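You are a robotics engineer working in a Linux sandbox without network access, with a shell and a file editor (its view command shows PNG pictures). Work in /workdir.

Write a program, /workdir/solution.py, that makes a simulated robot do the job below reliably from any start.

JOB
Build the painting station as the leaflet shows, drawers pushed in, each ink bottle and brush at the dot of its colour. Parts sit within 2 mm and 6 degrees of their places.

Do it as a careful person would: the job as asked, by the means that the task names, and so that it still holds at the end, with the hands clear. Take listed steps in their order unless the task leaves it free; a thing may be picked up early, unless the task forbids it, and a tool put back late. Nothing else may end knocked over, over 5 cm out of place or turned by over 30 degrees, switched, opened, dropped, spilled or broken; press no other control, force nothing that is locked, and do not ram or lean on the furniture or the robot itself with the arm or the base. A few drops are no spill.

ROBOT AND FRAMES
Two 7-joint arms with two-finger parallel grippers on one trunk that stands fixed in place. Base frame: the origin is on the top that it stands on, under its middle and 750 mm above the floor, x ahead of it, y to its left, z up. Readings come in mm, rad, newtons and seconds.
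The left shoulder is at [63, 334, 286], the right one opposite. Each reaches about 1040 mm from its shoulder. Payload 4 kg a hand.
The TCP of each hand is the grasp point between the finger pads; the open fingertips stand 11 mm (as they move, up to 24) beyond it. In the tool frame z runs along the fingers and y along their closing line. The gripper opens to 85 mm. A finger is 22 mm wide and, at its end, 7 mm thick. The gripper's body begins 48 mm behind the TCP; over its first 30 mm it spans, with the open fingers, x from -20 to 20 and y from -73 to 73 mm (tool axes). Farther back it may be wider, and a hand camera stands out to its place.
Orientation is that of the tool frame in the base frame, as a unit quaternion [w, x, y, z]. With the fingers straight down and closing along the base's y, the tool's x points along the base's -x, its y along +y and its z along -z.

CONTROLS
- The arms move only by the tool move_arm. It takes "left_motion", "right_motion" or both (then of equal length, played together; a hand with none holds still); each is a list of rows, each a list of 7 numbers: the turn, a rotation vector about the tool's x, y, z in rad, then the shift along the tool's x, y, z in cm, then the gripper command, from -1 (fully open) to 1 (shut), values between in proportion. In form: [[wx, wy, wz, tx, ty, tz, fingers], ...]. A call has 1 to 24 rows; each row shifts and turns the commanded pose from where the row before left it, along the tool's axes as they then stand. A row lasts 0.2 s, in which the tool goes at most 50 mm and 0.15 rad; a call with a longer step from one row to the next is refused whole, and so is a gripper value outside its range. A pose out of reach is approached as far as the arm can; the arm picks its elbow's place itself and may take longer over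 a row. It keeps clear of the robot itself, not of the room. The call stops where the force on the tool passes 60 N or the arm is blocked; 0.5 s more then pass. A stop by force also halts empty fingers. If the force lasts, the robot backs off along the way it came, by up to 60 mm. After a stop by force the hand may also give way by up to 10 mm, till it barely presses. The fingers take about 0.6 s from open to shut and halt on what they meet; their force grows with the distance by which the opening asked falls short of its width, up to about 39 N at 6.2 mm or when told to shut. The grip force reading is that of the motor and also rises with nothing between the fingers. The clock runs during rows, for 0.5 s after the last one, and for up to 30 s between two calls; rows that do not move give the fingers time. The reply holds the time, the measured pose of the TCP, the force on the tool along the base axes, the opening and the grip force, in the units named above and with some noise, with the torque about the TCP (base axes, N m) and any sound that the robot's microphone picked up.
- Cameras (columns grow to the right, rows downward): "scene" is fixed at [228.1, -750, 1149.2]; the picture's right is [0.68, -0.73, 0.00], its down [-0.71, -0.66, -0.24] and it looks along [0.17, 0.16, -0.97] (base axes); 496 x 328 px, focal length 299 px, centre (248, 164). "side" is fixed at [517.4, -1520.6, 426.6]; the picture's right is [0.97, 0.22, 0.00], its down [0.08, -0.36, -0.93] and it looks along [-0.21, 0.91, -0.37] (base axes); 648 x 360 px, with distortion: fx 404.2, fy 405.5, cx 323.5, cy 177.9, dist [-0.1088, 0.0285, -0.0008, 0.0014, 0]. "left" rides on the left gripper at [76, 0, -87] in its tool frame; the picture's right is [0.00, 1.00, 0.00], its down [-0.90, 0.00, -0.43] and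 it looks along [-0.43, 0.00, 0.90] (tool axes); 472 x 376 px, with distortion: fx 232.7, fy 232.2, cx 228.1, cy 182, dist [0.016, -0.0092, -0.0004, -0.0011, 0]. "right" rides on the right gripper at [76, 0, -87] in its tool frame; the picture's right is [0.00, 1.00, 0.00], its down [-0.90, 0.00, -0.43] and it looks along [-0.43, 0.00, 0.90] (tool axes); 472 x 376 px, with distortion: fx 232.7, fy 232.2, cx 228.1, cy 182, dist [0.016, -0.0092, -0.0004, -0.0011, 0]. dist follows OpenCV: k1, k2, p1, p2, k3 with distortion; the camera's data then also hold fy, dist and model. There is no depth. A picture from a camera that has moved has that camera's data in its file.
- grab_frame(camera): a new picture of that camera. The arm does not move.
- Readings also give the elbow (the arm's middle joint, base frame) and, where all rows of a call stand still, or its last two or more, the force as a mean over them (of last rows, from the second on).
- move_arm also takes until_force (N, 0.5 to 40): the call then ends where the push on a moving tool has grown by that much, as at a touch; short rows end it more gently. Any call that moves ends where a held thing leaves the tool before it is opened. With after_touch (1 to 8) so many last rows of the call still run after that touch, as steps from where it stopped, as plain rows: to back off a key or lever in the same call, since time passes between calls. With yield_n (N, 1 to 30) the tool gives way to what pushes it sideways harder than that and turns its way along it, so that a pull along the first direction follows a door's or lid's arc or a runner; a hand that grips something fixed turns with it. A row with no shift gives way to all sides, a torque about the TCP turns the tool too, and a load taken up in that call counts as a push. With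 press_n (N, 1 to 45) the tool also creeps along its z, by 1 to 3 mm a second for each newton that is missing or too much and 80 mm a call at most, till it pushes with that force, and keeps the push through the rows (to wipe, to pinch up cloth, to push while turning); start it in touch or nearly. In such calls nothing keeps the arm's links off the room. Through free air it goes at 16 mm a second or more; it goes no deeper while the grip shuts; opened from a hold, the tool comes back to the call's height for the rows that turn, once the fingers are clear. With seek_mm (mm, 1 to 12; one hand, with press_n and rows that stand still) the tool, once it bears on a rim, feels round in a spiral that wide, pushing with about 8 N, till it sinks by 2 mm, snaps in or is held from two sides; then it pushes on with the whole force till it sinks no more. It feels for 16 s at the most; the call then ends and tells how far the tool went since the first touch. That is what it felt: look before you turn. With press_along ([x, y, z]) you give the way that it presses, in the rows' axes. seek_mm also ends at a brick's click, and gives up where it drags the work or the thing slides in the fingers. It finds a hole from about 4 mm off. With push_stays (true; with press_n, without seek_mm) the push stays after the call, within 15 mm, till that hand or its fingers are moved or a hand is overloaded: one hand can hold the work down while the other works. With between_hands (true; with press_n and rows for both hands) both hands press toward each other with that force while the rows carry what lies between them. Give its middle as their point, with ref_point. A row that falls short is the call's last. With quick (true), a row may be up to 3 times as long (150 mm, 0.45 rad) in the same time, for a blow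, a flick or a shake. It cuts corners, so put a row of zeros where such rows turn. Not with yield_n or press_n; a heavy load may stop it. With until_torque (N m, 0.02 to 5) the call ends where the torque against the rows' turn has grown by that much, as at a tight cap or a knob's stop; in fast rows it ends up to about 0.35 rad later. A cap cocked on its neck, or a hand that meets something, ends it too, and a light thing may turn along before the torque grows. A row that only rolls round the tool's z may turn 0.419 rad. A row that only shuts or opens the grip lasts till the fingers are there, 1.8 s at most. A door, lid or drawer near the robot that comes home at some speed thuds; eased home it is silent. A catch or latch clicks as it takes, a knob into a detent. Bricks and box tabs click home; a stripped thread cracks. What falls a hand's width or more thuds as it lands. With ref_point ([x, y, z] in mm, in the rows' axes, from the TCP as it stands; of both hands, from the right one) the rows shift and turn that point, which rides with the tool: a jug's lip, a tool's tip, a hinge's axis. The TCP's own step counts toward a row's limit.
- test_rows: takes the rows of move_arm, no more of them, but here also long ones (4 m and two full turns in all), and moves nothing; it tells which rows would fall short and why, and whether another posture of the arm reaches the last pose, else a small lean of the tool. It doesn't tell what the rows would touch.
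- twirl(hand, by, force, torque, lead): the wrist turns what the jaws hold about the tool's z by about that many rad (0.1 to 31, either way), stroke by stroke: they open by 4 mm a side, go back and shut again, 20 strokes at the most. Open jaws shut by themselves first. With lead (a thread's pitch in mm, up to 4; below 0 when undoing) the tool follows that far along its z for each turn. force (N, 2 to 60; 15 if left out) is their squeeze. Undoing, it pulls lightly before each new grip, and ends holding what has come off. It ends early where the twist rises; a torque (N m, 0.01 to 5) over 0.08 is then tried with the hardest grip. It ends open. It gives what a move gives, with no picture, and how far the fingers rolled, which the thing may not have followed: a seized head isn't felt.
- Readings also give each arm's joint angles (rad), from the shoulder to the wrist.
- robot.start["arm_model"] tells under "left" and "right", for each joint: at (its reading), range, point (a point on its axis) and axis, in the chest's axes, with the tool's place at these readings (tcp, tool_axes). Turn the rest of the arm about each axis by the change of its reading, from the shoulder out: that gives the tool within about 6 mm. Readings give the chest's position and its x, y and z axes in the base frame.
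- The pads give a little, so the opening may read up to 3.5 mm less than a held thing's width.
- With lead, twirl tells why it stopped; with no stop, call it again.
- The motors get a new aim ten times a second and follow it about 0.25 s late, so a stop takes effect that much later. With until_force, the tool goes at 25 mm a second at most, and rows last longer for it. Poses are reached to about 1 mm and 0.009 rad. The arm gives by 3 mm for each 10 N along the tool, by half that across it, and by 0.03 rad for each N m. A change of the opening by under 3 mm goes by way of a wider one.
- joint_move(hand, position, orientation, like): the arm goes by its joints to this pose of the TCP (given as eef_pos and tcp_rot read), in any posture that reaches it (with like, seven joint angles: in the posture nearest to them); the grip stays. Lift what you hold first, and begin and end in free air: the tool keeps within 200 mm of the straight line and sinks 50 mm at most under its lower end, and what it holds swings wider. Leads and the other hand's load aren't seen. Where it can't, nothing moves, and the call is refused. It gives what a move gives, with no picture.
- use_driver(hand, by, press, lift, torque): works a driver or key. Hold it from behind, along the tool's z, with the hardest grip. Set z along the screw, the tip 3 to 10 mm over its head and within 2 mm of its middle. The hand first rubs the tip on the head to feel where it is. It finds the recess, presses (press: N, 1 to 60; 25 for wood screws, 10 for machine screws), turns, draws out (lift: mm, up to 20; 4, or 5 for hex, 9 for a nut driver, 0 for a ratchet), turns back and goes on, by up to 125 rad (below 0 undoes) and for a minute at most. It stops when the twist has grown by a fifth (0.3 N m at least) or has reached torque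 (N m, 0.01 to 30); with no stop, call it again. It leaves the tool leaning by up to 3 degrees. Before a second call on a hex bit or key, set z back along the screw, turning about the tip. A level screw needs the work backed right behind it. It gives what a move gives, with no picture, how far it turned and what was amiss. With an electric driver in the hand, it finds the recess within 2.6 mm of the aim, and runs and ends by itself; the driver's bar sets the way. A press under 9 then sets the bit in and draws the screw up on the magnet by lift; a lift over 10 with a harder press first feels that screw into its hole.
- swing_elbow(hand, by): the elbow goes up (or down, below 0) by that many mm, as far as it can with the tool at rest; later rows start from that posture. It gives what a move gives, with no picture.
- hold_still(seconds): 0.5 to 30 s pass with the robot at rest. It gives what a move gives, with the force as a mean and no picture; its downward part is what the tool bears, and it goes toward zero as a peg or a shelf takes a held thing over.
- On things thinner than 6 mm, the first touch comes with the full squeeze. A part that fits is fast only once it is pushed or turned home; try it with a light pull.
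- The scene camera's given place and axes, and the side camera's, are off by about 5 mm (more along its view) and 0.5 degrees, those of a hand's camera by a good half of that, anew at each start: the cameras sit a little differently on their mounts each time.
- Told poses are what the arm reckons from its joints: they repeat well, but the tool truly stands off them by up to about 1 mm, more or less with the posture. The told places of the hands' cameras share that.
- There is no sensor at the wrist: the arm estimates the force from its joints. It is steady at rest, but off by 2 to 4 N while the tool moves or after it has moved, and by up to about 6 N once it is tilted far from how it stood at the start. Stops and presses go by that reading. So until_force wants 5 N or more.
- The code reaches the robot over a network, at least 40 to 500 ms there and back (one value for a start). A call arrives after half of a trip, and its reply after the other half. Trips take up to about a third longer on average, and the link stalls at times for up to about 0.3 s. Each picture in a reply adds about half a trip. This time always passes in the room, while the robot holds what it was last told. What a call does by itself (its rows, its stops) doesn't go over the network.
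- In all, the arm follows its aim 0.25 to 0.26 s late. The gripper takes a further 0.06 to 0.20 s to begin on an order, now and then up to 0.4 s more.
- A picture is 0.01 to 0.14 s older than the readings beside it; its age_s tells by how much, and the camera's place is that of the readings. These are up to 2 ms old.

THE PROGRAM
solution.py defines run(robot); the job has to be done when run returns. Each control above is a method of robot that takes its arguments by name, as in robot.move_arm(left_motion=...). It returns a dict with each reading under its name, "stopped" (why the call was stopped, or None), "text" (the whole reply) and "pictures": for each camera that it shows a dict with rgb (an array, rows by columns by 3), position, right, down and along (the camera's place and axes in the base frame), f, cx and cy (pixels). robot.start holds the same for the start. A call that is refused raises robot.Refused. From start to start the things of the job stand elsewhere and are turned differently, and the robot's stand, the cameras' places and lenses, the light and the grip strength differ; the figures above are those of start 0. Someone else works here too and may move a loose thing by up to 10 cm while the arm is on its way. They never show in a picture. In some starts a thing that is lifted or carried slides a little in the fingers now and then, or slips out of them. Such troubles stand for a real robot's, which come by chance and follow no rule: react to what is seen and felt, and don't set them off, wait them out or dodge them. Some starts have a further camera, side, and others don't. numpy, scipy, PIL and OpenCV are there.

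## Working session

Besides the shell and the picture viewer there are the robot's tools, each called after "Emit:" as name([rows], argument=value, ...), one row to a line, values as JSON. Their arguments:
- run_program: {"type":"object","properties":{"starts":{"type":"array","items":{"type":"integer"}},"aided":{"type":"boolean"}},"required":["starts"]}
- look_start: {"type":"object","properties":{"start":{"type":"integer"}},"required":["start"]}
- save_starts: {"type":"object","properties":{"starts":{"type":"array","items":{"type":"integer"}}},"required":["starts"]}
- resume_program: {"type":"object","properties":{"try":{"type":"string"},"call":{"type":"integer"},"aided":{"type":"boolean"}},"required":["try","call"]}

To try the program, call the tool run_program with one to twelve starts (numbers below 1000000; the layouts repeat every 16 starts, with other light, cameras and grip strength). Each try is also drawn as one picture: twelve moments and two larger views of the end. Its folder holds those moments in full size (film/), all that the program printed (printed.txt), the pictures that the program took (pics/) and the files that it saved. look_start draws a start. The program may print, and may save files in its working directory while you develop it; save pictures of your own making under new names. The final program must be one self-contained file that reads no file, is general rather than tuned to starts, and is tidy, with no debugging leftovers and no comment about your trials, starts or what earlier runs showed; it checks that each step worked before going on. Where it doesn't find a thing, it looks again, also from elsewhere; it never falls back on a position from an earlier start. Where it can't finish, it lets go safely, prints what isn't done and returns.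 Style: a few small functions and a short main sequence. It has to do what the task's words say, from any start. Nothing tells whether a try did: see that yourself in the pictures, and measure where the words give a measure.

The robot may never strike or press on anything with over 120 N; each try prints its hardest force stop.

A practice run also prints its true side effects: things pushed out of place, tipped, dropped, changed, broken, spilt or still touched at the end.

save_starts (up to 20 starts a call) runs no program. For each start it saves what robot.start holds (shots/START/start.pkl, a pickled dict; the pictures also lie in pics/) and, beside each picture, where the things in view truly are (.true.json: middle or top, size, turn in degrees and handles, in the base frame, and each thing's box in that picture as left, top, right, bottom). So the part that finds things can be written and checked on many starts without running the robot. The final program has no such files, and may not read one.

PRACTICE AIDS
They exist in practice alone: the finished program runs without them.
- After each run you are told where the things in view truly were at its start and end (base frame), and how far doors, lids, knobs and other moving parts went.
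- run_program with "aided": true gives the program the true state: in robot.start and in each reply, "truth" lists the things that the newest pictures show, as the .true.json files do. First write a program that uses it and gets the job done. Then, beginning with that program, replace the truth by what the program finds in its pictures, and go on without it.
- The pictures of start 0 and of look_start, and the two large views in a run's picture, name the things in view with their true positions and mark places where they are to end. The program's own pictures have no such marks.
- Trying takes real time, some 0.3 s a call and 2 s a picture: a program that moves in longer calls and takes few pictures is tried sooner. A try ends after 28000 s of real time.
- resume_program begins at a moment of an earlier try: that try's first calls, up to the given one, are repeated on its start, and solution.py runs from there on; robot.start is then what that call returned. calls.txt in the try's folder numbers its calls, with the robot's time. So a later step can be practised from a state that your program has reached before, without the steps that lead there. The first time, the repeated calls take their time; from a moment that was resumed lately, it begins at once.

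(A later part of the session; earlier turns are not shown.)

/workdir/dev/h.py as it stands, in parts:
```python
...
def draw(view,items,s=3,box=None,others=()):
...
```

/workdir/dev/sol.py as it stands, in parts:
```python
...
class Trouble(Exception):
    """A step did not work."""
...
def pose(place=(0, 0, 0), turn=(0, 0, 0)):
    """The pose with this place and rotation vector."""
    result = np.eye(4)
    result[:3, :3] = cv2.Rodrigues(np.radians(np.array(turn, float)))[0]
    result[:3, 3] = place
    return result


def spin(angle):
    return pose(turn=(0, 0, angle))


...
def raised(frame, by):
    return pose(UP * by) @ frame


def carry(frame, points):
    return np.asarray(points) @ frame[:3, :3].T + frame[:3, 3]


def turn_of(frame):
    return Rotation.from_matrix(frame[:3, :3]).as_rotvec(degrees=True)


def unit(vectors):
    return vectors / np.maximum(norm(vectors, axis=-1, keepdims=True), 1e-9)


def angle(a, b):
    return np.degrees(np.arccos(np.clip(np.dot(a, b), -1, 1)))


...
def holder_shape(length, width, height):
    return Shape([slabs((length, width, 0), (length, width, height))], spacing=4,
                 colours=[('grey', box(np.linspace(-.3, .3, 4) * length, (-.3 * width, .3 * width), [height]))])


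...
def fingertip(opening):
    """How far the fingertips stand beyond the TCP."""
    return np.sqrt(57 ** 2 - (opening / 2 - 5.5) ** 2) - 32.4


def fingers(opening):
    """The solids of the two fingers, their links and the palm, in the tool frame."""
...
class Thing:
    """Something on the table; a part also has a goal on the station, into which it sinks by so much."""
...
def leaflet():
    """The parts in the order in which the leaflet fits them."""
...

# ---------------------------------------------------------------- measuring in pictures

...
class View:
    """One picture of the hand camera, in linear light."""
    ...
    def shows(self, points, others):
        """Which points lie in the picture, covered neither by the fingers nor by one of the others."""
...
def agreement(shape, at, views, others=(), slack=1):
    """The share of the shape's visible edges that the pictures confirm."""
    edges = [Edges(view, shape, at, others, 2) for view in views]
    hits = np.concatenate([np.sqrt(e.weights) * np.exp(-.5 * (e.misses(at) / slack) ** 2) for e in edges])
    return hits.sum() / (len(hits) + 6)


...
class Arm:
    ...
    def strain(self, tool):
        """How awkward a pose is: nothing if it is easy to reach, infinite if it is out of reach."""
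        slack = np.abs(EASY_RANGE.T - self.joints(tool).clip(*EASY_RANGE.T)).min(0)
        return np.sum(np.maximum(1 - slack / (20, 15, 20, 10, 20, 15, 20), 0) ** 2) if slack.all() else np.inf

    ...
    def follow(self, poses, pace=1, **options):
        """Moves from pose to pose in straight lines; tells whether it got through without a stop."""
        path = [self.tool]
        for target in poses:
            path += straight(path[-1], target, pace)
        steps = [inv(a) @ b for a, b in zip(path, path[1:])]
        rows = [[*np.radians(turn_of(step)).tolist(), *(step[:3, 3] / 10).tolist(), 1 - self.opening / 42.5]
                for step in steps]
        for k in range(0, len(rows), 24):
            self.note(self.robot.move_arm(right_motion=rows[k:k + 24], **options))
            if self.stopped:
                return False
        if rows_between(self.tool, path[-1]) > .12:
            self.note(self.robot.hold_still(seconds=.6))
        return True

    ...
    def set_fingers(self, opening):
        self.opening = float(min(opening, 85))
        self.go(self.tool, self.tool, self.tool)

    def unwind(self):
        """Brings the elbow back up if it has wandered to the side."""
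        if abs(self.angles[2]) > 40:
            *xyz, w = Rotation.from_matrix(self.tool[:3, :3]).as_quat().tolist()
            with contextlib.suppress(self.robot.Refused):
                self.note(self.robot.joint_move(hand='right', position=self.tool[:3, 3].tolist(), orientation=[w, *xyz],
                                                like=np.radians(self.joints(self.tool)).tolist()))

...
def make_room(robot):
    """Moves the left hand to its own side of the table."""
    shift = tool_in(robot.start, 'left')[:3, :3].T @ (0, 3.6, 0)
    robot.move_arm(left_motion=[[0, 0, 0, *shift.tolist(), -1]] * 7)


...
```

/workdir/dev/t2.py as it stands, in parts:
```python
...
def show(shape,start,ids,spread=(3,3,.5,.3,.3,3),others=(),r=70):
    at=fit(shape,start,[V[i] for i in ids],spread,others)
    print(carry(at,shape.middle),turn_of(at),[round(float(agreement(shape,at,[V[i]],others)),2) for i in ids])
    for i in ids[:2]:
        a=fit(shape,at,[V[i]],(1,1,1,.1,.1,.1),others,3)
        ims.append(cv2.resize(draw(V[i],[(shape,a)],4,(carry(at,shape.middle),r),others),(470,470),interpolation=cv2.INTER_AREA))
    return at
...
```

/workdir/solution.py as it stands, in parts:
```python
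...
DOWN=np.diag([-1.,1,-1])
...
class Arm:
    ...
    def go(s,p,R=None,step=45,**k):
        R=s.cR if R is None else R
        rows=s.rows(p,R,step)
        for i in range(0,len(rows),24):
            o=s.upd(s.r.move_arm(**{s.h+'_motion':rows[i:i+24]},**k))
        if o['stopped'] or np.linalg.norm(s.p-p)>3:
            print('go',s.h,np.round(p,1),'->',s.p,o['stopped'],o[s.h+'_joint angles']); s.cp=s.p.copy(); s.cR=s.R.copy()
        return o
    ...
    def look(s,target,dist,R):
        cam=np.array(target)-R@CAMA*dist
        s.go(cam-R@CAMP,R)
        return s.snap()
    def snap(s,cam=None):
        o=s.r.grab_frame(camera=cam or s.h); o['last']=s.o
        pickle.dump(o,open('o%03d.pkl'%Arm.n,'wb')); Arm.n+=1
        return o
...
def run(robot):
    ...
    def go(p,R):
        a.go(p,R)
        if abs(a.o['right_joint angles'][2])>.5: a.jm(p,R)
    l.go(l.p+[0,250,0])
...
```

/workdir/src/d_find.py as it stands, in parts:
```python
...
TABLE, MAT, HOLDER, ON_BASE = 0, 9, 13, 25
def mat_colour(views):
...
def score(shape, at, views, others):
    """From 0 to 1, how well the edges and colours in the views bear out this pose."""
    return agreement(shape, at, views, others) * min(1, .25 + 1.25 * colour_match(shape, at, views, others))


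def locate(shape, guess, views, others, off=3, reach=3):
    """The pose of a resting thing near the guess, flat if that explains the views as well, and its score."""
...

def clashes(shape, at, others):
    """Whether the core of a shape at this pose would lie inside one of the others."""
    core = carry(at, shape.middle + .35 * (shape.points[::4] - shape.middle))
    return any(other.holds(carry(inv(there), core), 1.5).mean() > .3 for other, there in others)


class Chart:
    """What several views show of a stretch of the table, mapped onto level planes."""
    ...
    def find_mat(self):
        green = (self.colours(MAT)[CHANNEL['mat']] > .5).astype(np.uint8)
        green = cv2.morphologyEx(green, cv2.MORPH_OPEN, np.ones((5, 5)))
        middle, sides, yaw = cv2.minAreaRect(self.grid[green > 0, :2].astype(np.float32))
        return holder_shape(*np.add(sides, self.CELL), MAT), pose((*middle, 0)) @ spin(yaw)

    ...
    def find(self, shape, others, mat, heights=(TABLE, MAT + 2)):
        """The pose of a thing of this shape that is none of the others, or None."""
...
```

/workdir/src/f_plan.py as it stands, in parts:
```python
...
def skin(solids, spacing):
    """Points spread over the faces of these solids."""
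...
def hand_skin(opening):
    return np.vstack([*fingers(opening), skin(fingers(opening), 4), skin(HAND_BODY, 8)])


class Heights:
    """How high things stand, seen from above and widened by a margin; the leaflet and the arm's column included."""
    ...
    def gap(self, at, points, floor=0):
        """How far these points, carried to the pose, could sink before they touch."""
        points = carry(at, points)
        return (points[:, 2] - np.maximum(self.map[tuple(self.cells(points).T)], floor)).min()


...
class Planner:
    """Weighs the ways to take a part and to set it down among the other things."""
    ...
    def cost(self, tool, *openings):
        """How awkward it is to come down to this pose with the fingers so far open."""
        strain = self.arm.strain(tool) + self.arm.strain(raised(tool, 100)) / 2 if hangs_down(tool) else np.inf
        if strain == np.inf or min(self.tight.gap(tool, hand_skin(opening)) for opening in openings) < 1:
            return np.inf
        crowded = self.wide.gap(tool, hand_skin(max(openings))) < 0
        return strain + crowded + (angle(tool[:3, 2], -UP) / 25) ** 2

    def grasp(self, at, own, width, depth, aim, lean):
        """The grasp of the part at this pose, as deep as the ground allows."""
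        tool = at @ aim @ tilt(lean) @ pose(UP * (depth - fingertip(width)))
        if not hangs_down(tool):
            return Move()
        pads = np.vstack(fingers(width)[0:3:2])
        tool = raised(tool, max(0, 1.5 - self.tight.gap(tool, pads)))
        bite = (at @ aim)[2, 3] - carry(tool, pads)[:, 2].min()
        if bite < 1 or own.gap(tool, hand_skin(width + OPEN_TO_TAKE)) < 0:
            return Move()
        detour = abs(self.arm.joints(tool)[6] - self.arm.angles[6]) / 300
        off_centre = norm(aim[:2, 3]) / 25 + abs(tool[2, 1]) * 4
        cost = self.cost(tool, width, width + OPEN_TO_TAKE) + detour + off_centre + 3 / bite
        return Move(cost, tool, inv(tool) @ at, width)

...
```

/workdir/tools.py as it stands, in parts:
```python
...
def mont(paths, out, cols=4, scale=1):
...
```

View /workdir/v/a.png

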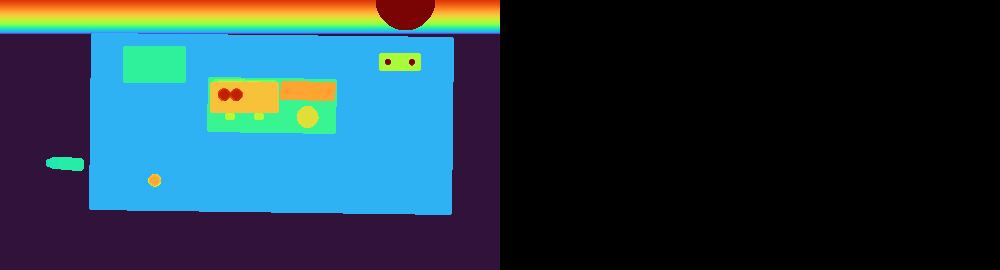

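```bash
cd /workdir && python - <<'E'
p='/workdir/src/f_plan.py'; s=open(p).read()
s=s.replace("for opening in openings) < 1:","for opening in openings) < .5:").replace("max(0, 1.5 - self.tight.gap(tool, pads))","max(0, 1.8 - self.tight.gap(tool, pads))")
open(p,'w').write(s)
E
cat > src/g_job.py <<'E'
# ---------------------------------------------------------------- the work

WORK_AREA = (100, 620), (-1170, -130)
SURVEY = [(x, y) for x, ys in ((260, (-960, -720, -500, -280)), (460, (-280, -500, -720, -960))) for y in ys]
DRAWER_SET_DOWN, DRAWER_LET_GO = 61, (34, 41, 48)


class Bench:
    """What is known of the things on the table, and the moves that rest on it."""

    def __init__(self, robot):
        self.arm, self.parts, self.base = Arm(robot), leaflet(), Thing('base', BASE)
        self.things = [self.base, Thing('rack', RACK), Thing('block', BLOCK),
                       *sorted(self.parts, key=lambda part: part.shape in (DRAWER, POST))]
        self.mat = self.held = self.hold = None

    def place_of(self, thing):
        if thing is self.held:
            return self.arm.tool @ self.hold
        return self.base.at @ thing.goal if thing.fitted else thing.at

    def others(self, *but):
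        """The shapes and poses of all things found so far, but for these."""
        return [(thing.shape, self.place_of(thing)) for thing in self.things if thing not in but and thing.at is not None]

    def obstacles(self, *but):
        return ([self.mat] if self.mat else []) + self.others(self.held, *but)

    def hover(self, target):
        """Brings the hand over the target pose, high enough to clear everything on the way."""
        arm, heights = self.arm, Heights(self.arm, self.obstacles(), 10)
        load = hand_skin(round(arm.width if self.held else arm.opening))
        if self.held:
            load = np.vstack([load, carry(self.hold, self.held.shape.points)])
        path = arm.arc(target)
        floor = 80 if norm(target[:2, 3] - arm.tool[:2, 3]) > 70 else 0
        level = max(at[2, 3] + 15 - heights.gap(at, load, floor) for at in path)
        arm.go(*(raised(at, max(0, level - at[2, 3])) for at in path))
        arm.unwind()

    def look_at(self, place, distance=235):
        """A view from above, the hand leaning as much as its reach demands."""
        x, y = np.subtract(place[:2], self.arm.shoulder[:2])
        leans = (pose((*place[:2], MAT), unit(np.array([y, -x, 0])) * lean) for lean in range(-20, 45, 5))
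        self.hover(min((at @ spin(180) @ DOWN @ pose(-UP * distance) for at in leans),
                       key=lambda tool: self.arm.strain(tool) + angle(tool[:3, 2], -UP) / 25))
        return self.arm.look()

    def update(self, chart):
        """Checks the loose things that the chart's views show, and looks for those that are not where they were."""
        loose = [thing for thing in self.things if not thing.fitted and thing is not self.held]
        for thing in loose:
            if thing.at is not None and thing.shape.shown_in(chart.views, thing.at, self.others(thing)):
                at, value = locate(thing.shape, thing.at, chart.views, self.others(thing))
                thing.at = at if value > .55 else None
        for thing in loose:
            if thing.at is None:
                thing.at = chart.find(thing.shape, self.others(thing), self.mat)

    def survey(self):
        """Finds the base, measures the camera's mount over it, and finds everything else."""
        arm = self.arm
        arm.go(raised(arm.tool, max(0, 350 - arm.tool[2, 3])))
        for _ in range(3):
            views = [self.look_at(place) for place in SURVEY]
            arm.camera.mat = mat_colour(views)
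            chart = Chart(views, *WORK_AREA)
            self.mat, self.base.at = chart.find_mat(), None
            self.base.at = chart.find(BASE, [], self.mat, [MAT])
            if self.base.at is not None and self.calibrate():
                return self.update(Chart(views, *WORK_AREA))
        raise Trouble('the base was not found')

    def calibrate(self):
        x, y = self.base.at[:2, 3] - self.arm.shoulder[:2]
        views = []
        for roll in (135, 45, -45, -135):
            self.hover(pose((*self.base.at[:2, 3], 140)) @ spin(np.degrees(np.arctan2(y, x)) + 180 + roll) @ DOWN)
            views.append(self.arm.look())
        self.base.at = calibrate(self.arm.camera, views, raised(self.base.at, MAT - self.base.at[2, 3]))
        return min(agreement(BASE, self.base.at, [view]) for view in views) > .6

    def search(self, thing, near):
        """Looks for a thing around a place, then all over the table."""
        x, y = np.clip(near[:2], (250, -1000), (500, -280))
        if not self.held:
            self.arm.opening = 85
        self.update(Chart([self.look_at((x, y + side)) for side in (-70, 70)], WORK_AREA[0], (y - 240, y + 240)))
        if thing.at is None:
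            self.update(Chart([self.look_at(place) for place in SURVEY], *WORK_AREA))
        if thing.at is None:
            raise Trouble(f'the {thing.name} was not found')

    def plan(self, part):
        goal = self.base.at @ part.goal
        goals = [[goal]]
        if part.shape is DRAWER:
            goals = [[goal @ pose((0, -out, 0)) for out in (end, DRAWER_SET_DOWN)] for end in DRAWER_LET_GO]
        return Planner(self.arm, part, self.obstacles(part)).move(goals)

    def sight(self, part):
        """Looks closely at a part from where it is to be taken; gives the move for it."""
        for _ in range(4):
            move = self.plan(part)
            self.arm.opening = min(move.width + OPEN_TO_TAKE + 15, 85)
            self.hover(move.tool @ pose(-UP * 70))
            at, value = locate(part.shape, part.at, [self.arm.look()], self.others(part), 4, 6)
            if value > .5:
                part.at = at
                return self.plan(part)
            self.search(part, part.at[:3, 3])
        raise Trouble(f'the {part.name} does not show clearly')

    def take(self, part):
        """Grips a part and lifts it clear; gives the pose to which it is to go."""
        arm, move = self.arm, self.sight(part)
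        arm.opening = min(move.width + OPEN_TO_TAKE, 85)
        self.hover(raised(move.tool, 40))
        if not arm.follow([move.tool], .14, until_force=10):
            raise Trouble(f'the fingers met something beside the {part.name}')
        arm.set_fingers(0)
        if abs(arm.width - move.width) > 3.5:
            raise Trouble(f'the fingers missed the {part.name}')
        self.held, self.hold = part, inv(arm.tool) @ move.tool @ move.hold
        arm.go(raised(arm.tool, 45), pace=.4)
        self.measure_hold(arm.look())
        return move.target

    def measure_hold(self, view):
        """Measures how the part lies in the fingers."""
        part = self.held
        at = fit(part.shape, view.tool @ self.hold, [view], (1.5, .5, 1, .5, 2, .5), reach=8, pivot=view.tool)
        self.hold = inv(view.tool) @ at

    def measure_goal(self, part, view):
        """The part's goal, measured against the base or the deck."""
        at = fit(BASE, self.base.at, [view], (2, 2, .3, .15, .15, 1), self.others(self.base), 5)
        self.base.at = at
        if 'bottle' in part.name:
            deck = self.parts[3]
            return fit(DECK, self.place_of(deck), [view], (1, 1, .3, .15, .15, .7), self.others(deck), 4) @ inv(deck.goal) @ part.goal
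        return at @ part.goal

    def tool_for(self, at):
        return at @ inv(self.hold)

    def let_go(self):
        self.arm.set_fingers(self.arm.width + OPEN_TO_LEAVE)
        self.held.at, self.held = self.place_of(self.held), None
        self.arm.go(raised(self.arm.tool, 50), pace=.5)

    def set_down(self, at):
        self.hover(self.tool_for(raised(at, 10)))
        self.arm.go(self.tool_for(raised(at, 10)))
        self.arm.follow([self.tool_for(raised(at, -3))], .1, until_force=6)
        self.let_go()

    def line_up(self, part, offset, heights):
        """Lowers the held part in stages toward its goal, so offset, measuring both at each; gives that target."""
        target = self.base.at @ part.goal @ offset
        self.hover(self.tool_for(raised(target, heights[0])))
        for height in heights:
            self.arm.go(self.tool_for(raised(target, height)), pace=.7)
            view = self.arm.look()
            self.measure_hold(view)
            target = self.measure_goal(part, view) @ offset
        return target

    def insert(self, part, turn):
        """Puts the held part into its holes and presses it home."""
        arm = self.arm
        for attempt in range(3):
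            target = self.line_up(part, turn, [part.sink + 35, part.sink + 7])
            entry = self.tool_for(raised(target, part.sink + 2))
            arm.follow([entry, entry, self.tool_for(raised(target, -4))], .14, until_force=20)
            print('   seat', (inv(target) @ self.place_of(part))[:3, 3].round(2), arm.stopped)
            if self.place_of(part)[2, 3] - target[2, 3] < 2.5:
                return self.let_go()
            arm.go(raised(arm.tool, 10), pace=.3)
        raise Trouble(f'the {part.name} does not go in')

    def slide_in(self, drawer, out):
        """Sets the drawer down before its bay, slides it in as far as the fingers allow and pushes it home."""
        arm = self.arm
        start = self.line_up(drawer, pose((0, -DRAWER_SET_DOWN, 0)), [55, 8])
        end = start @ pose((0, DRAWER_SET_DOWN - out, 0))
        if not arm.follow([self.tool_for(raised(at, 1.5)) for at in (start, start, end)], .14, until_force=8):
            raise Trouble('the drawer does not go in')
        arm.follow([self.tool_for(raised(end, -1))], .1, until_force=6)
        self.let_go()
        self.push_home(drawer, out)

    def push_home(self, drawer, out):
        """Pushes the drawer's knob with the side of the shut fingers."""
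        arm, planner = self.arm, Planner(self.arm, drawer, self.obstacles(drawer))
        knob, pads = self.base.at @ drawer.goal @ pose((0, -43, 15)), skin(fingers(0)[0:3:2], 1.5)
        pushes = []
        for turn, side, lean in itertools.product((90, -90), range(-30, 31, 10), (-10, 0, 10)):
            hand = spin(turn) @ DOWN @ pose(turn=(side, lean, 0)) @ pose(UP * (7 - fingertip(0)))
            points = carry(hand, pads)
            front = points[np.hypot(points[:, 0], points[:, 2]) < 6, 1].max()
            pushes.append([knob @ pose((0, y - front, 0)) @ hand for y in (-out - 6, .7)])
        costs = [sum(planner.cost(tool, 0) for tool in push) for push in pushes]
        if min(costs) == np.inf:
            raise Trouble('the knob is out of reach')
        start, end = pushes[np.argmin(costs)]
        arm.opening = 0
        self.hover(raised(start, 40))
        arm.follow([start, start, end], .14, until_force=10)
        print('   push', (inv(end) @ arm.tool)[:3, 3].round(2), arm.stopped)
        arm.go(pose(-8 * knob[:3, 1]) @ arm.tool, raised(pose(-8 * knob[:3, 1]) @ arm.tool, 50), pace=.5)

    def sits(self, part):
        """Whether the picture shows the part at its goal."""
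        view = self.arm.look()
        goal = self.measure_goal(part, view)
        at = fit(part.shape, goal, [view], (2, 2, 1, 2, 2, 2), self.others(part), 4)
        print('   sits', (inv(goal) @ at)[:3, 3].round(2), turn_of(inv(goal) @ at).round(1), round(score(part.shape, at, [view], self.others(part)), 2))
        return True

    def fit_part(self, part):
        """Takes a part to its goal, by way of the mat where it needs another grip."""
        for _ in range(5):
            target = self.take(part)
            offset = inv(self.base.at @ part.goal) @ target
            if norm(offset[:3, 3]) < 1:
                self.insert(part, offset)
            elif abs(offset[0, 3]) + abs(offset[2, 3]) < .01:
                self.slide_in(part, -offset[1, 3])
            else:
                self.set_down(target)
                continue
            part.fitted = True
            self.sits(part)
            return


def run(robot):
    make_room(robot)
    bench = Bench(robot)
    bench.survey()
    for part in bench.parts:
        print(part.name)
        bench.fit_part(part)
    bench.look_at(bench.base.at[:3, 3])
E
python - <<'E'
p='/workdir/src/g_job.py'; s=open(p).read()
s=s.replace("thing.shape.shown_in(chart.views, thing.at, self.others(thing))","in_view(thing.shape, thing.at, chart.views, self.others(thing))")
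open(p,'w').write(s)
p='/workdir/src/d_find.py'; s=open(p).read()
s=s.replace('''def clashes(''','''def in_view(shape, at, views, others):
    return max(view.shows(carry(at, shape.points[::4]), others).mean() for view in views) > .5


def clashes(''')
open(p,'w').write(s)
E
cat > dev/hook.py <<'E'


# ================= dev hook
import pickle as _p, time as _t, sys as _s, traceback as _tb, builtins as _b, os as _os
np.set_printoptions(precision=2, suppress=True, linewidth=200)
_S = dict(n=0, bench=None, calls=0, time=0, truth=None, last=None)
_LOG = open('log.txt', 'w')
def print(*a):
    _b.print('[%d %ds c%d]' % (_S['n'], _S['time'], _S['calls']), *a, file=_LOG, flush=True)
class _Robot:
    def __init__(s, r): s.r, s.start, s.Refused = r, r.start, r.Refused
    def __getattr__(s, name):
        def call(**k):
            o = getattr(s.r, name)(**k); _S['calls'] += 1; _S['time'] = o.get('time', _S['time']); _S['truth'] = o.get('truth', _S['truth'])
            if name != 'grab_frame':
                _S['last'] = {a: b for a, b in o.items() if a != 'pictures'}
                if name != 'move_arm': print('     ', name, np.degrees(o['right_joint angles']).round())
                if o.get('stopped') and 'until_force' not in k: print('      stopped:', o['stopped'])
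                for l in o['text'].split('\n'):
                    if any(w in l.lower() for w in ('sound', 'heard', 'short', 'thud', 'click')): print('      text:', l[:150])
            return o
        return call
def _state(b):
    return dict(at=[t.at for t in b.things], fitted=[t.fitted for t in b.things], held=None if b.held is None else b.things.index(b.held), hold=b.hold,
                mat=None if b.mat is None else (b.mat[0].corners.max(0), b.mat[1]), told=b.arm.camera.told, mount=b.arm.camera.mount, green=b.arm.camera.mat,
                width=b.arm.width, opening=b.arm.opening, shoulder=b.arm.shoulder, calls=_S['calls'], angles=b.arm.angles)
_look = Arm.look
def _logged_look(self):
    v = _look(self); f = _s._getframe(1)
    tag = f.f_code.co_name + ('<' + f.f_back.f_code.co_name)
    _p.dump(dict(picture=v.picture, state=_state(_S['bench']), tag=tag, truth=_S['truth'], last=_S['last']), open('v%03d.pkl' % _S['n'], 'wb')); _S['n'] += 1
    return v
Arm.look = _logged_look
_init = Bench.__init__
def _logged_init(self, robot): _init(self, robot); _S['bench'] = self
Bench.__init__ = _logged_init
_plan = Bench.plan
def _logged_plan(self, part):
    m = _plan(self, part)
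    if _s._getframe(1).f_locals.get('value', 0) > .5: print('   plan', part.name, part.at[:3, 3].round(1), 'score %.2f cost %.1f tilt %.0f/%.0f' % (_s._getframe(1).f_locals['value'], m.cost, angle(m.tool[:3, 2], -UP), angle((m.target @ inv(m.hold))[:3, 2], -UP)))
    return m
Bench.plan = _logged_plan
_mh = Bench.measure_hold
def _logged_mh(self, view, *a):
    h = self.hold; r = _mh(self, view, *a); d = self.hold @ inv(h)
    print('   hold', d[:3, 3].round(2), turn_of(d).round(1), 'agree %.2f' % agreement(self.held.shape, view.tool @ self.hold, [view]), 'w %.1f' % self.arm.width); return r
Bench.measure_hold = _logged_mh
_mg = Bench.measure_goal
def _logged_mg(self, part, view):
    g0 = self.base.at @ part.goal; g = _mg(self, part, view); d = inv(g0) @ g
    print('   goal', d[:3, 3].round(2), turn_of(d).round(1), 'agree %.2f' % agreement(BASE, self.base.at, [view], self.others(self.base))); return g
Bench.measure_goal = _logged_mg
_run = run
def run(robot):
    t0 = _t.time()
    try: _run(_Robot(robot))
    except Exception: print(_tb.format_exc()); _b.print(_tb.format_exc()[-300:])
    print('end, real', round(_t.time() - t0), 'cpu', round(_t.process_time()))
E
cat > dev/mk.py <<'E'
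import glob,sys
src=''.join(open(f).read() for f in sorted(glob.glob('/workdir/src/?_*.py')))
if 'final' not in sys.argv: src+=open('/workdir/dev/hook.py').read()
compile(src,'s','exec'); open('/workdir/solution.py','w').write(src); print(len(src.splitlines()),'lines')
E
python dev/mk.py
```

```text
1139 lines
```

Emit:
run_program(starts=[3,4], aided=true)

```text
start 3: the program ran to its end; ended at 455 s after 312 calls; force stops 0; side effects: station brush red is still touched; picture: runs/014_start3/film.png
truly, at the start (base frame, mm): station base middle [326.0, -587.0, 21.0], turned 91.0 degrees; station upright middle [249.0, -868.0, 40.0], turned 91.0 degrees; station upright middle [249.0, -823.0, 40.0], turned 91.0 degrees; station upright middle [248.0, -778.0, 40.0], turned 91.0 degrees; bottle deck middle [481.0, -595.0, 15.0], turned 91.0 degrees; little drawer middle [365.0, -927.0, 24.0], turned 161.0 degrees; little drawer middle [333.0, -765.0, 24.0], turned -4.0 degrees; rail post middle [319.0, -397.0, 43.0], turned 91.0 degrees; rail post middle [318.0, -337.0, 43.0], turned 91.0 degrees; brush rail middle [449.0, -460.0, 14.0], turned 124.0 degrees; water pot middle [499.0, -231.0, 29.0], turned 48.0 degrees; yellow ink bottle middle [465.0, -710.0, 45.0], turned 89.0 degrees; orange ink bottle middle [426.0, -241.0, 45.0], turned -59.0 degrees; purple ink bottle middle [490.0, -918.0, 45.0], turned -84.0 degrees; teal ink bottle middle [439.0, -782.0, 45.0], turned -72.0 degrees; red mop brush middle [233.0, -309.0, 94.0], turned 91.0 degrees
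truly, at the end (base frame, mm): station base middle [326.0, -587.0, 21.0], turned 91.0 degrees; station upright middle [310.0, -583.0, 40.0], turned 91.0 degrees; station upright middle [312.0, -699.0, 40.0], turned 91.0 degrees; station upright middle [311.0, -641.0, 40.0], turned 91.0 degrees; bottle deck middle [311.0, -641.0, 62.0], turned 91.0 degrees; little drawer middle [317.0, -611.0, 40.0], turned 91.0 degrees; little drawer middle [318.0, -670.0, 40.0], turned 91.0 degrees; rail post middle [295.0, -469.0, 48.0], turned 166.0 degrees; rail post middle [296.0, -561.0, 47.0], turned -44.0 degrees; brush rail middle [297.0, -507.0, 75.0], turned 91.0 degrees; water pot middle [347.0, -515.0, 39.0], turned 81.0 degrees; yellow ink bottle middle [307.0, -682.0, 96.0], turned -5.0 degrees; orange ink bottle middle [306.0, -658.0, 96.0], turned -136.0 degrees; purple ink bottle middle [306.0, -624.0, 96.0], turned -90.0 degrees; teal ink bottle middle [305.0, -600.0, 96.0], turned -103.0 degrees; red mop brush middle [293.0, -534.0, 171.0], turned 136.0 degrees
    bench.fit_part(part)
    ~~~~~~~~~~~~~~^^^^^^
  File "solution.py", line 1063, in fit_part
    self.insert(part, offset)
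    ~~~~~~~~~~~^^^^^^^^^^^^^^
  File "solution.py", line 1016, in insert
    raise Trouble(f'the {part.name} does not go in')
<run_path>.Trouble: the red brush does not go in

start 4: the program ran to its end; ended at 87 s after 55 calls; force stops 0; side effects: none; picture: runs/014_start4/film.png
truly, at the start (base frame, mm): station base middle [277.0, -580.0, 21.0], turned 91.0 degrees; station upright middle [202.0, -861.0, 40.0], turned 91.0 degrees; station upright middle [201.0, -816.0, 40.0], turned 91.0 degrees; station upright middle [200.0, -771.0, 40.0], turned 91.0 degrees; bottle deck middle [453.0, -586.0, 15.0], turned -98.0 degrees; little drawer middle [304.0, -900.0, 24.0], turned 9.0 degrees; little drawer middle [305.0, -792.0, 24.0], turned 58.0 degrees; rail post middle [269.0, -390.0, 43.0], turned 91.0 degrees; rail post middle [268.0, -330.0, 43.0], turned 91.0 degrees; brush rail middle [457.0, -204.0, 12.0], turned 51.0 degrees; water pot middle [366.0, -244.0, 29.0], turned -132.0 degrees; yellow ink bottle middle [449.0, -751.0, 45.0], turned 115.0 degrees; orange ink bottle middle [389.0, -302.0, 45.0], turned 50.0 degrees; purple ink bottle middle [240.0, -1008.0, 36.0], turned -9.0 degrees; teal ink bottle middle [465.0, -826.0, 45.0], turned -88.0 degrees; red mop brush middle [183.0, -302.0, 94.0], turned 91.0 degrees
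truly, at the end (base frame, mm): station base middle [277.0, -580.0, 21.0], turned 91.0 degrees; station upright middle [202.0, -861.0, 40.0], turned 91.0 degrees; station upright middle [201.0, -816.0, 40.0], turned 91.0 degrees; station upright middle [200.0, -771.0, 40.0], turned 91.0 degrees; bottle deck middle [453.0, -586.0, 15.0], turned -98.0 degrees; little drawer middle [304.0, -900.0, 24.0], turned 9.0 degrees; little drawer middle [305.0, -792.0, 24.0], turned 58.0 degrees; rail post middle [269.0, -390.0, 43.0], turned 91.0 degrees; rail post middle [268.0, -330.0, 43.0], turned 91.0 degrees; brush rail middle [457.0, -204.0, 12.0], turned 51.0 degrees; water pot middle [366.0, -244.0, 29.0], turned -132.0 degrees; yellow ink bottle middle [449.0, -751.0, 45.0], turned 115.0 degrees; orange ink bottle middle [389.0, -302.0, 45.0], turned 50.0 degrees; purple ink bottle middle [240.0, -1008.0, 36.0], turned -9.0 degrees; teal ink bottle middle [465.0, -826.0, 45.0], turned -88.0 degrees; red mop brush middle [183.0, -302.0, 94.0], turned 91.0 degrees
e "solution.py", line 1137, in run
    try: _run(_Robot(robot))
         ~~~~^^^^^^^^^^^^^^^
  File "solution.py", line 1077, in run
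    bench.survey()
    ~~~~~~~~~~~~^^
  File "solution.py", line 908, in survey
    raise Trouble('the base was not found')
<run_path>.Trouble: the base was not found
```

```bash
cd /workdir; cut -c1-110 runs/014_start3/log.txt | grep -v "^ *File\|^ *~\|^    [a-z]" | sed 's/  */ /g' | awk '{printf "%s%s", ($4 ~ /^(hold|goal|seat|sits|push|plan)$/ ? " | " : "\n"), ($4 ~ /^(hold|goal|seat|sits|push|plan)$/ ? substr($0, index($0,$4)) : $0)}' | sed 's/agree //g; s/ w [0-9.]*//g' | head -c 9000; echo; head -8 runs/014_start4/log.txt
```

```text
[3 20s c11] joint_move [ 11. -3. -2. 122. -0. 65. -13.]
[11 49s c28] joint_move [ -41. 21. 3. 115. -1. 43. -134.]
[12 49s c29] upright | plan upright [ 249. -822.6 12.9] score 0.85 cost 0.3 tilt 0/0 | hold [ 1.03 1.12 -0.7 ] [ 0.1 -0.9 -0.2] 0.73 | hold [ 0.19 -0. -0. ] [ 0.1 -0.4 0.2] 0.78 | goal [-0.24 -0.31 -0.02] [ 0. -0.1 0. ] 0.89 | hold [0.04 0.04 0.05] [-0. -0.2 0.2] 0.70 | goal [ 0.1 -0.22 0.27] [ 0.1 -0.1 0.2] 0.91 | seat [-0.47 0.46 -1.65] None | goal [-0.27 0.16 -0.13] [-0.1 0.1 -0.2] 0.90 | sits [-2.77 0.63 -0.43] [1.3 1.8 1.1] 0.78
[17 98s c45] upright | plan upright [ 247.9 -778.2 12.9] score 0.86 cost 0.3 tilt 0/0 | hold [ 0.1 0.69 -1.62] [-0.1 -0.9 0.1] 0.75 | hold [ 0.19 -0.02 -0.2 ] [ 0.1 -0. 0. ] 0.78 | goal [ 0.17 -0.18 -0.21] [-0.1 0. 0.1] 0.92 | hold [ 0.25 -0.01 -0.38] [-0.2 -0.1 0.1] 0.80 | goal [-0.05 -0.06 -0.34] [-0. -0.1 0. ] 0.92 | seat [-0.26 0.8 -0.77] None | goal [ 0.01 0.32 -0.02] [-0. -0. -0.] 0.93 | sits [-2.82 0.8 0.27] [0.8 1.5 0.7] 0.76
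[22 115s c61] upright | plan upright [ 249.7 -867.8 12.9] score 0.85 cost 0.3 tilt 0/0 | hold [ 0.27 0.63 -0.84] [-0.1 -0.6 -0. ] 0.79 | hold [ 0.08 -0.03 -0.04] [ 0. -0.1 0.1] 0.78 | goal [-0.08 -0.09 0.14] [-0. -0. -0.] 0.89 | hold [0.07 0.03 0.02] [ 0.1 -0.5 0.3] 0.78 | goal [0.03 0.06 0.08] [-0. 0. -0.] 0.90 | seat [-0.33 0.92 -1.6 ] None | goal [0.02 0.12 0.1 ] [ 0.1 -0.1 0. ] 0.91 | sits [ 0.15 0.08 -0.75] [-0.4 -1.5 -0.7] 0.77
[27 135s c77] deck | plan deck [ 481.4 -594.6 8.9] score 0.93 cost 0.5 tilt 0/0 | hold [ 0.37 0.07 -0.42] [ 0.1 -0.1 0.1] 0.87 | hold [ 0. -0.03 -0.02] [0.1 0. 0. ] 0.86 | goal [-0.09 -0.34 0. ] [-0. -0.1 0. ] 0.91 | hold [ 0. 0.04 -0.01] [ 0.1 0.1 -0. ] 0.84 | goal [ 0.17 -0.22 -0.2 ] [0. 0. 0.] 0.92 | seat [-0.32 0.4 -2.52] None | goal [ 0.31 0.31 -0.03] [ 0. 0. -0.] 0.95 | sits [-0.13 -0.33 -2.79] [-0.3 -0. 0.1] 0.83
[32 155s c93] drawer | plan drawer [ 334.2 -757.3 7.8] score 0.85 cost 1.9 tilt 0/0 | hold [-0.47 0.54 0.37] [ 0.1 -0.8 0.3] 0.81
[34 172s c102] joint_move [-47. 33. -0. 97. -0. 50. 47.] | hold [-0.3 -0.04 0.16] [ 0.2 -1. -0. ] 0.69 | goal [-0.17 0.4 0.03] [ 0. -0. -0.] 0.91 | hold [ 0.34 0.08 -0.61] [0.1 1.6 0. ] 0.75 | goal [-0.48 0.19 0.27] [ 0. 0. -0.2] 0.76 | push [ 0.71 0.01 -0.21] None | goal [ 0.31 -0.63 0.16] [0.1 0. 0.2] 0.91 | sits [-0.65 0.99 -0.39] [0.1 0.3 2.2] 0.19
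[37 188s c114] drawer | plan drawer [ 363. -934.2 7.7] score 0.80 cost 1.9 tilt 0/0 | hold [-1.75 -0.29 0.01] [ 0.5 -0.7 -0. ] 0.73 | hold [-0.29 -0.09 0.3 ] [ 0. -0.7 -0.2] 0.75 | goal [-0.29 0.1 -0.14] [ 0. 0. -0.] 0.91 | hold [ 0.26 0.06 -0.38] [0.2 0.7 0. ] 0.75 | goal [-0.05 -0.21 0.39] [-0. 0. 0.1] 0.86 | push [ 0.07 1.08 -0.49] None | goal [ 0.41 -0.07 -0.16] [-0. 0.1 0. ] 0.94 | sits [ 0.22 1.41 -0.16] [ 0.1 0.3 -0.6] 0.18
[42 217s c134] post | plan post [ 319. -336.3 9. ] score 0.86 cost 1.4 tilt 8/8 | hold [-0.71 0.58 -0.31] [ 0.2 -0.6 -0.1] 0.80 | hold [ 0.12 0. -0.1 ] [-0. -0.1 0. ] 0.83 | goal [-0.54 0.11 -0.12] [-0. -0. -0.1] 0.91 | hold [ 0.29 0.01 -0.14] [ 0. 2.1 -0. ] 0.51 | goal [ 0.43 -0.09 -0.12] [ 0. -0.1 0.1] 0.90 | seat [-0.66 1.5 8.68] stopped in row 8 (right hand): the force on the tool changed by as  | hold [-0.55 -0.04 -0.86] [-0.1 -3.5 0. ] 0.62 | goal [-0.03 0.22 -0.11] [-0. 0. 0.] 0.91 | hold [ 0.92 -0.06 -0.72] [ 0.2 -0.7 -0. ] 0.49 | goal [-0.23 -0.21 -0.08] [ 0. -0.1 -0. ] 0.91
[48 245s c155] hold_still [-35. 30. 17. 124. -20. 33. -22.] | seat [-5.19 0.76 -1.69] None | goal [ 0.18 0.18 -0.06] [ 0. -0. -0.] 0.95 | sits [-1.67 -0.53 1.02] [-0.7 2.2 0.1] 0.28
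[49 248s c158] post | plan post [ 319.7 -397. 8.9] score 0.86 cost 0.4 tilt 8/8 | hold [-1.04 -0.3 -0.76] [-0.2 -0.2 0. ] 0.72 | hold [0.06 0.01 0.01] [ 0.1 -0.1 -0. ] 0.76 | goal [ 0.3 -0.41 0.02] [-0. 0.1 0.1] 0.91 | hold [0.02 0.01 0.02] [ 0.1 0.2 -0. ] 0.71 | goal [-0.27 -0.23 0.22] [0. 0. 0.] 0.92 | seat [ 0.96 0.54 -2.35] None | goal [ 0.3 0.11 -0.39] [-0. 0.1 -0. ] 0.92 | sits [ 0.48 -0.8 -0.57] [0.5 0. 0.1] 0.82
[54 269s c174] rail | plan rail [ 449.2 -460.2 9. ] score 0.92 cost 0.6 tilt 0/0 | hold [-0.45 0.22 -0.68] [ 0.3 0.2 -0.1] 0.92 | hold [-0.01 0.03 0.02] [ 0.2 -0. 0. ] 0.88 | goal [ 0.05 0.48 -0.08] [-0. -0. -0.1] 0.89 | hold [-0. 0.05 0.02] [0.2 0. 0. ] 0.87 | goal [-0.66 -0.22 0.23] [-0.1 -0.1 0.1] 0.92
[58 288s c188] hold_still [-19. 22. 25. 131. -18. 32. -31.] | seat [ 2.14 0.82 -1.34] None
[58 293s c191] hold_still [-13. 15. 30. 127. -11. 41. -38.] | goal [-0.12 0.23 -0.05] [ 0. 0. -0.] 0.92 | sits [-2.33 -0.08 0.11] [-1.1 0.6 -0. ] 0.22
[59 293s c192] water pot | plan water pot [ 499.4 -230.3 9.7] score 0.90 cost 0.3 tilt 0/0 | hold [ 0.81 0.52 -0.84] [ 0. -0.2 0. ] 0.78 | hold [ 0.04 0.08 -0.1 ] [-0.1 0.1 0. ] 0.75 | goal [ 0.51 -0.01 0.02] [0.1 0. 0.1] 0.89 | hold [-0.02 0.05 0.03] [ 0.3 -0.1 -0. ] 0.80 | goal [ 0.13 -0.09 -0.01] [ 0.1 -0. -0.1] 0.91
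[63 314s c206] hold_still [-32. 29. 2. 125. -4. 26. 38.] | seat [0.47 1.55 1.21] None
[63 318s c209] hold_still [-31. 23. 3. 123. -3. 35. 37.] | goal [-0.31 0.09 -0.07] [0.1 0. 0. ] 0.92 | sits [-0.2 0.58 1.35] [ 0.9 -0.1 0.1] 0.85
[64 318s c210] yellow bottle | plan yellow bottle [ 467.4 -710.1 12.9] score 0.83 cost 0.3 tilt 0/0 | hold [0.6 0.96 0.13] [ 0.4 -1.2 -0. ] 0.80 | hold [-0.17 -0. 0.2 ] [-0.2 -0.1 -0. ] 0.77 | goal [-0.85 -0.08 -0.51] [ 0. -0.1 0.3] 0.84 | hold [ 0.13 0.11 -0.17] [ 0.1 -0.1 0. ] 0.77 | goal [-0.87 0.11 -0.75] [-0. 0.3 -0. ] 0.85 | seat [-0.64 0.57 -0.65] None | goal [-1.08 -0.4 -1.19] [0. 0.3 0. ] 0.80 | sits [-0.33 -0.28 -0.29] [-0.4 -0.5 -0.3] 0.75
[69 341s c226] orange bottle
[69 347s c228] hold_still [ 16. 19. 2. 112. -0. 49. -24.] | plan orange bottle [ 426.6 -240.3 9. ] score 0.79 cost 1.3 tilt 0/0 | hold [ 0.31 0.89 -1.76] [-0.3 -0.2 0. ] 0.76 | hold [ 0.82 -0.03 -0.85] [ 0.2 -0.8 -0. ] 0.72 | goal [ 0.41 1.04 -0.11] [ 0.1 -0.1 0.4] 0.71 | hold [-0.05 -0.28 -0.08] [ 0.3 -0.5 -0. ] 0.58 | goal [-1.95 -0.25 -1.03] [0.1 0. 0.1] 0.69 | seat [-0.76 0.23 -1.19] None | goal [-1.14 -0.19 -0.83] [-0. 0.3 -0.1] 0.83 | sits [-0.96 0.25 0.06] [-0.2 -0.6 -0.1] 0.81
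[74 367s c243] purple bottle | plan purple bottle [ 490.7 -918.6 13. ] score 0.80 cost 0.7 tilt 8/8 | hold [ 1.28 -0.78 0.48] [-1.5 -1.4 -0.2] 0.72 | hold [ 0.01 -0.11 -0.13] [-0.2 -0. -0. ] 0.82 | goal [-0.45 -0.44 -0.88] [ 0. -0.1 0. ] 0.90 | hold [-0.29 0.19 0.63] [0.2 0.1 0. ] 0.78 | goal [-0.17 -0.23 -1.16] [ 0.1 -0.1 0.1] 0.89 | seat [-1.34 0.96 -1.06] None | goal [-0.85 -0.63 -1.58] [0.1 0.1 0.1] 0.90 | sits [-0.58 -0.33 -0.29] [-0.2 -0.2 0.4] 0.76
[79 390s c259] teal bottle | plan teal bottle [ 439.6 -781.4 9. ] score 0.78 cost 1.3 tilt 0/0 | hold [ 0.86 -0.36 -1.98] [-0.6 -0. 0. ] 0.77 | hold [ 0.54 -0.06 -0.67] [-0.2 -0.5 0. ] 0.75 | goal [-0. -0.23 -1.74] [ 0.1 -0. 0.1] 0.91 | hold [ 1.75 -0.17 -0.41] [ 0.4 2.5 -0. ] 0.60 | goal [-1.19 0.11 -0.39] [ 0.1 0.1 -0.1] 0.89
[83 410s c273] hold_still [-29. 26. 26. 118. -18. 41. -22.] | seat [-1.97 -0.7 4.75] None
[83 412s c275] hold_still [-29. 25. 26. 118. -18. 42. -23.] | hold [-0.74 0.36 0.13] [ 0.1 -5.9 0. ] 0.74 | goal [ 1.53 -0.04 -0.7 ] [ 0.1 0.2 -0.4] 0.87 | hold [ 0.02 -0.21 0.08] [ 0.2 -0. -0. ] 0.50 | goal [ 1.16 0.55 -0.44] [0.1 0.1 0.1] 0.86 | seat [-1.11 0.64 -2.62] None | goal [ 0.06 -0.01 -1.33] [0. 0. 0.3] 0.86 | sits [-1.62 0.35 -0.25] [-0.2 0.8 -0. ] 0.79
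[86 420s c284] red brush | plan red brush [ 232.3 -308.4 13.5] score 0.79 cost 3.1 tilt 30/30 | hold [-0.44 0.71 -0.86] [-0.3 0.1 0.1] 0.72 | hold [ 0.53 0.31 -0.5 ] [ 0.2 -0.1 -0.2] 0.82 | goal [ 0.93 0.35 -0.1 ] [-0. 0.1 0.2] 0.88 | hold [ 0.32 -0.02 -0.44] [-0. -0.2 0. ] 0.80 | goal [-0.14 -0.37 -0.18] [-0. 0.1 -0.2] 0.89 | seat [ 2.3 0.53 62.59] stopped in row 8 (right hand): the force on the tool changed by as  | hold [ 1.4 -0. -0.22] [ 0.2 -2.2 -0.1] 0.72 | goal [-0.14 0.12 -0.13] [-0. 0.1 -0. ] 0.88 | hold [ 0.28 0.05 -0.51] [ 0. -0.2 -0. ] 0.74 | goal [-0.45 -0.19 -0.11] [-0. 0.1 0.1] 0.88 | seat [ 0.71 2.46 60. ] stopped in row 8 (right hand): the force on the tool changed by as  | hold [ 1.17 0.02 -0.23] [-0. -0.1 0. ] 0.76 | goal [ 0.12 -0.08 -0.06] [-0. 0. -0.] 0.86 | hold [-0.02 -0.06 -0.59] [-0. 0.1 0. ] 0.75 | goal [ 0.18 -0.06 -0.06] [-0. 0. 0.] 0.87 | seat [ 1.51 0.97 58.71] stopped in row 8 (right hand): the force on the tool changed by as 
[94 454s c312] Traceback (most recent call last):
<run_path>.Trouble: the red brush does not go in

[94 454s c312] end, real 692 cpu 53
[3 20s c11]       joint_move [ 11.  -3.  -3. 122.  -0.  66. -14.]
[12 48s c30]       hold_still [ -8.  18. -20.  98.   7.  65. -14.]
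[17 68s c41]       hold_still [-72.  22. -13.  92.   6.  67.  57.]
[19 76s c46]       joint_move [  6.  -3.  -8. 122.  -1.  66. -13.]
[24 86s c55] Traceback (most recent call last):
  File "solution.py", line 1137, in run
    try: _run(_Robot(robot))
         ~~~~^^^^^^^^^^^^^^^
```

View /workdir/runs/014_start3/film.png

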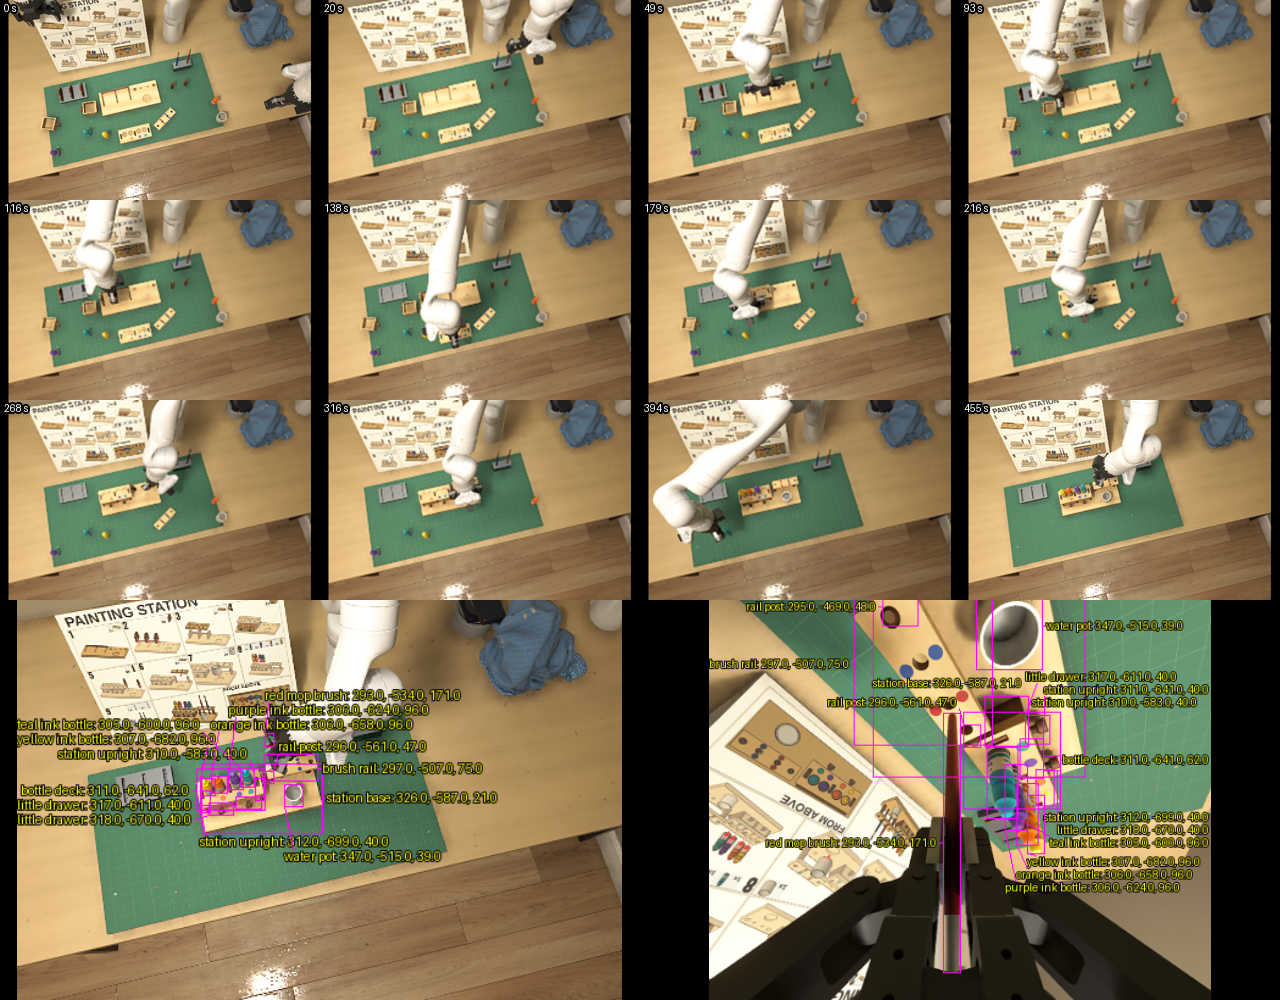

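```bash
cd /workdir/dev && cat >> h.py <<'E'
class _R: start=pickle.load(open('/workdir/shots/0/start.pkl','rb'))
def rundir(r): return sorted(glob.glob('/workdir/runs/%s*'%r))[-1]
def restore(r,n):
    """-> bench, view, record"""
    d=pickle.load(open(f'{rundir(r)}/v{n:03d}.pkl','rb')); s=d['state']; b=Bench(_R); cam=b.arm.camera
    cam.told,cam.mount,cam.mat=s['told'],s['mount'],s['green']
    for t,at,f in zip(b.things,s['at'],s['fitted']): t.at,t.fitted=at,f
    b.held=None if s['held'] is None else b.things[s['held']]; b.hold=s['hold']
    if s['mat']: b.mat=(holder_shape(s['mat'][0][0]*2,s['mat'][0][1]*2,9),s['mat'][1])
    b.arm.width,b.arm.opening,b.arm.angles=s['width'],s['opening'],s['angles']
    v=View(cam,d['picture'],s['width']); b.arm.tool=v.tool
    return b,v,d
def label(im,t): cv2.putText(im,t,(4,14),0,.5,(0,255,255),1,16); return im
E
cat > show.py <<'E'
# show.py run n n n ... [s=2] [c=3] [raw] [box=l,t,r,b]
from h import *
o=dict(a.split('=') for a in sys.argv[2:] if '=' in a); s=int(o.get('s',1)); ims=[]
for n in [int(a) for a in sys.argv[2:] if a.isdigit()]:
    b,v,d=restore(sys.argv[1],n); im=draw(v,[] if 'raw' in sys.argv else b.others(),s)
    if 'box' in o: l,t,r,bt=[int(x)*s for x in o['box'].split(',')]; im=im[t:bt,l:r].copy()
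    ims.append(label(im,f"{n} {d['tag']}"))
mont(ims,'/workdir/v/a.png',int(o.get('c',3)))
E
python show.py 014_start3 44 45 47 48 53 57 58 63 87 raw s=2 box=100,40,380,260; python - <<'E'
from h import *
for n in (48,53,57,58,63,85):
    b,v,d=restore('014_start3',n); print(n,[(t['name'][-4:],carry(inv(b.base.at),t['centre']).round(1).tolist()) for t in d['truth'] if 'rail' in t['name']])
E
```

```text
48 [('post', [190.1, 5.3, 33.4]), ('post', [24.4, 30.1, 43.0]), ('rail', [125.5, -124.1, 4.7])]
53 [('post', [114.1, 30.6, 37.4]), ('post', [24.1, 30.7, 42.7]), ('rail', [125.1, -123.6, 4.5])]
57 [('post', [113.7, 30.1, 37.9]), ('post', [23.7, 29.9, 43.0]), ('rail', [71.8, 30.5, 85.9])]
58 [('post', [117.3, 30.2, 37.5]), ('post', [25.3, 30.2, 39.9]), ('rail', [78.4, 30.6, 66.7])]
63 [('post', [116.8, 30.1, 37.5]), ('post', [24.8, 30.2, 40.8]), ('rail', [77.9, 30.6, 66.6])]
85 [('post', [116.7, 30.1, 37.4]), ('post', [24.7, 30.2, 40.8]), ('rail', [77.8, 30.6, 66.5])]
```

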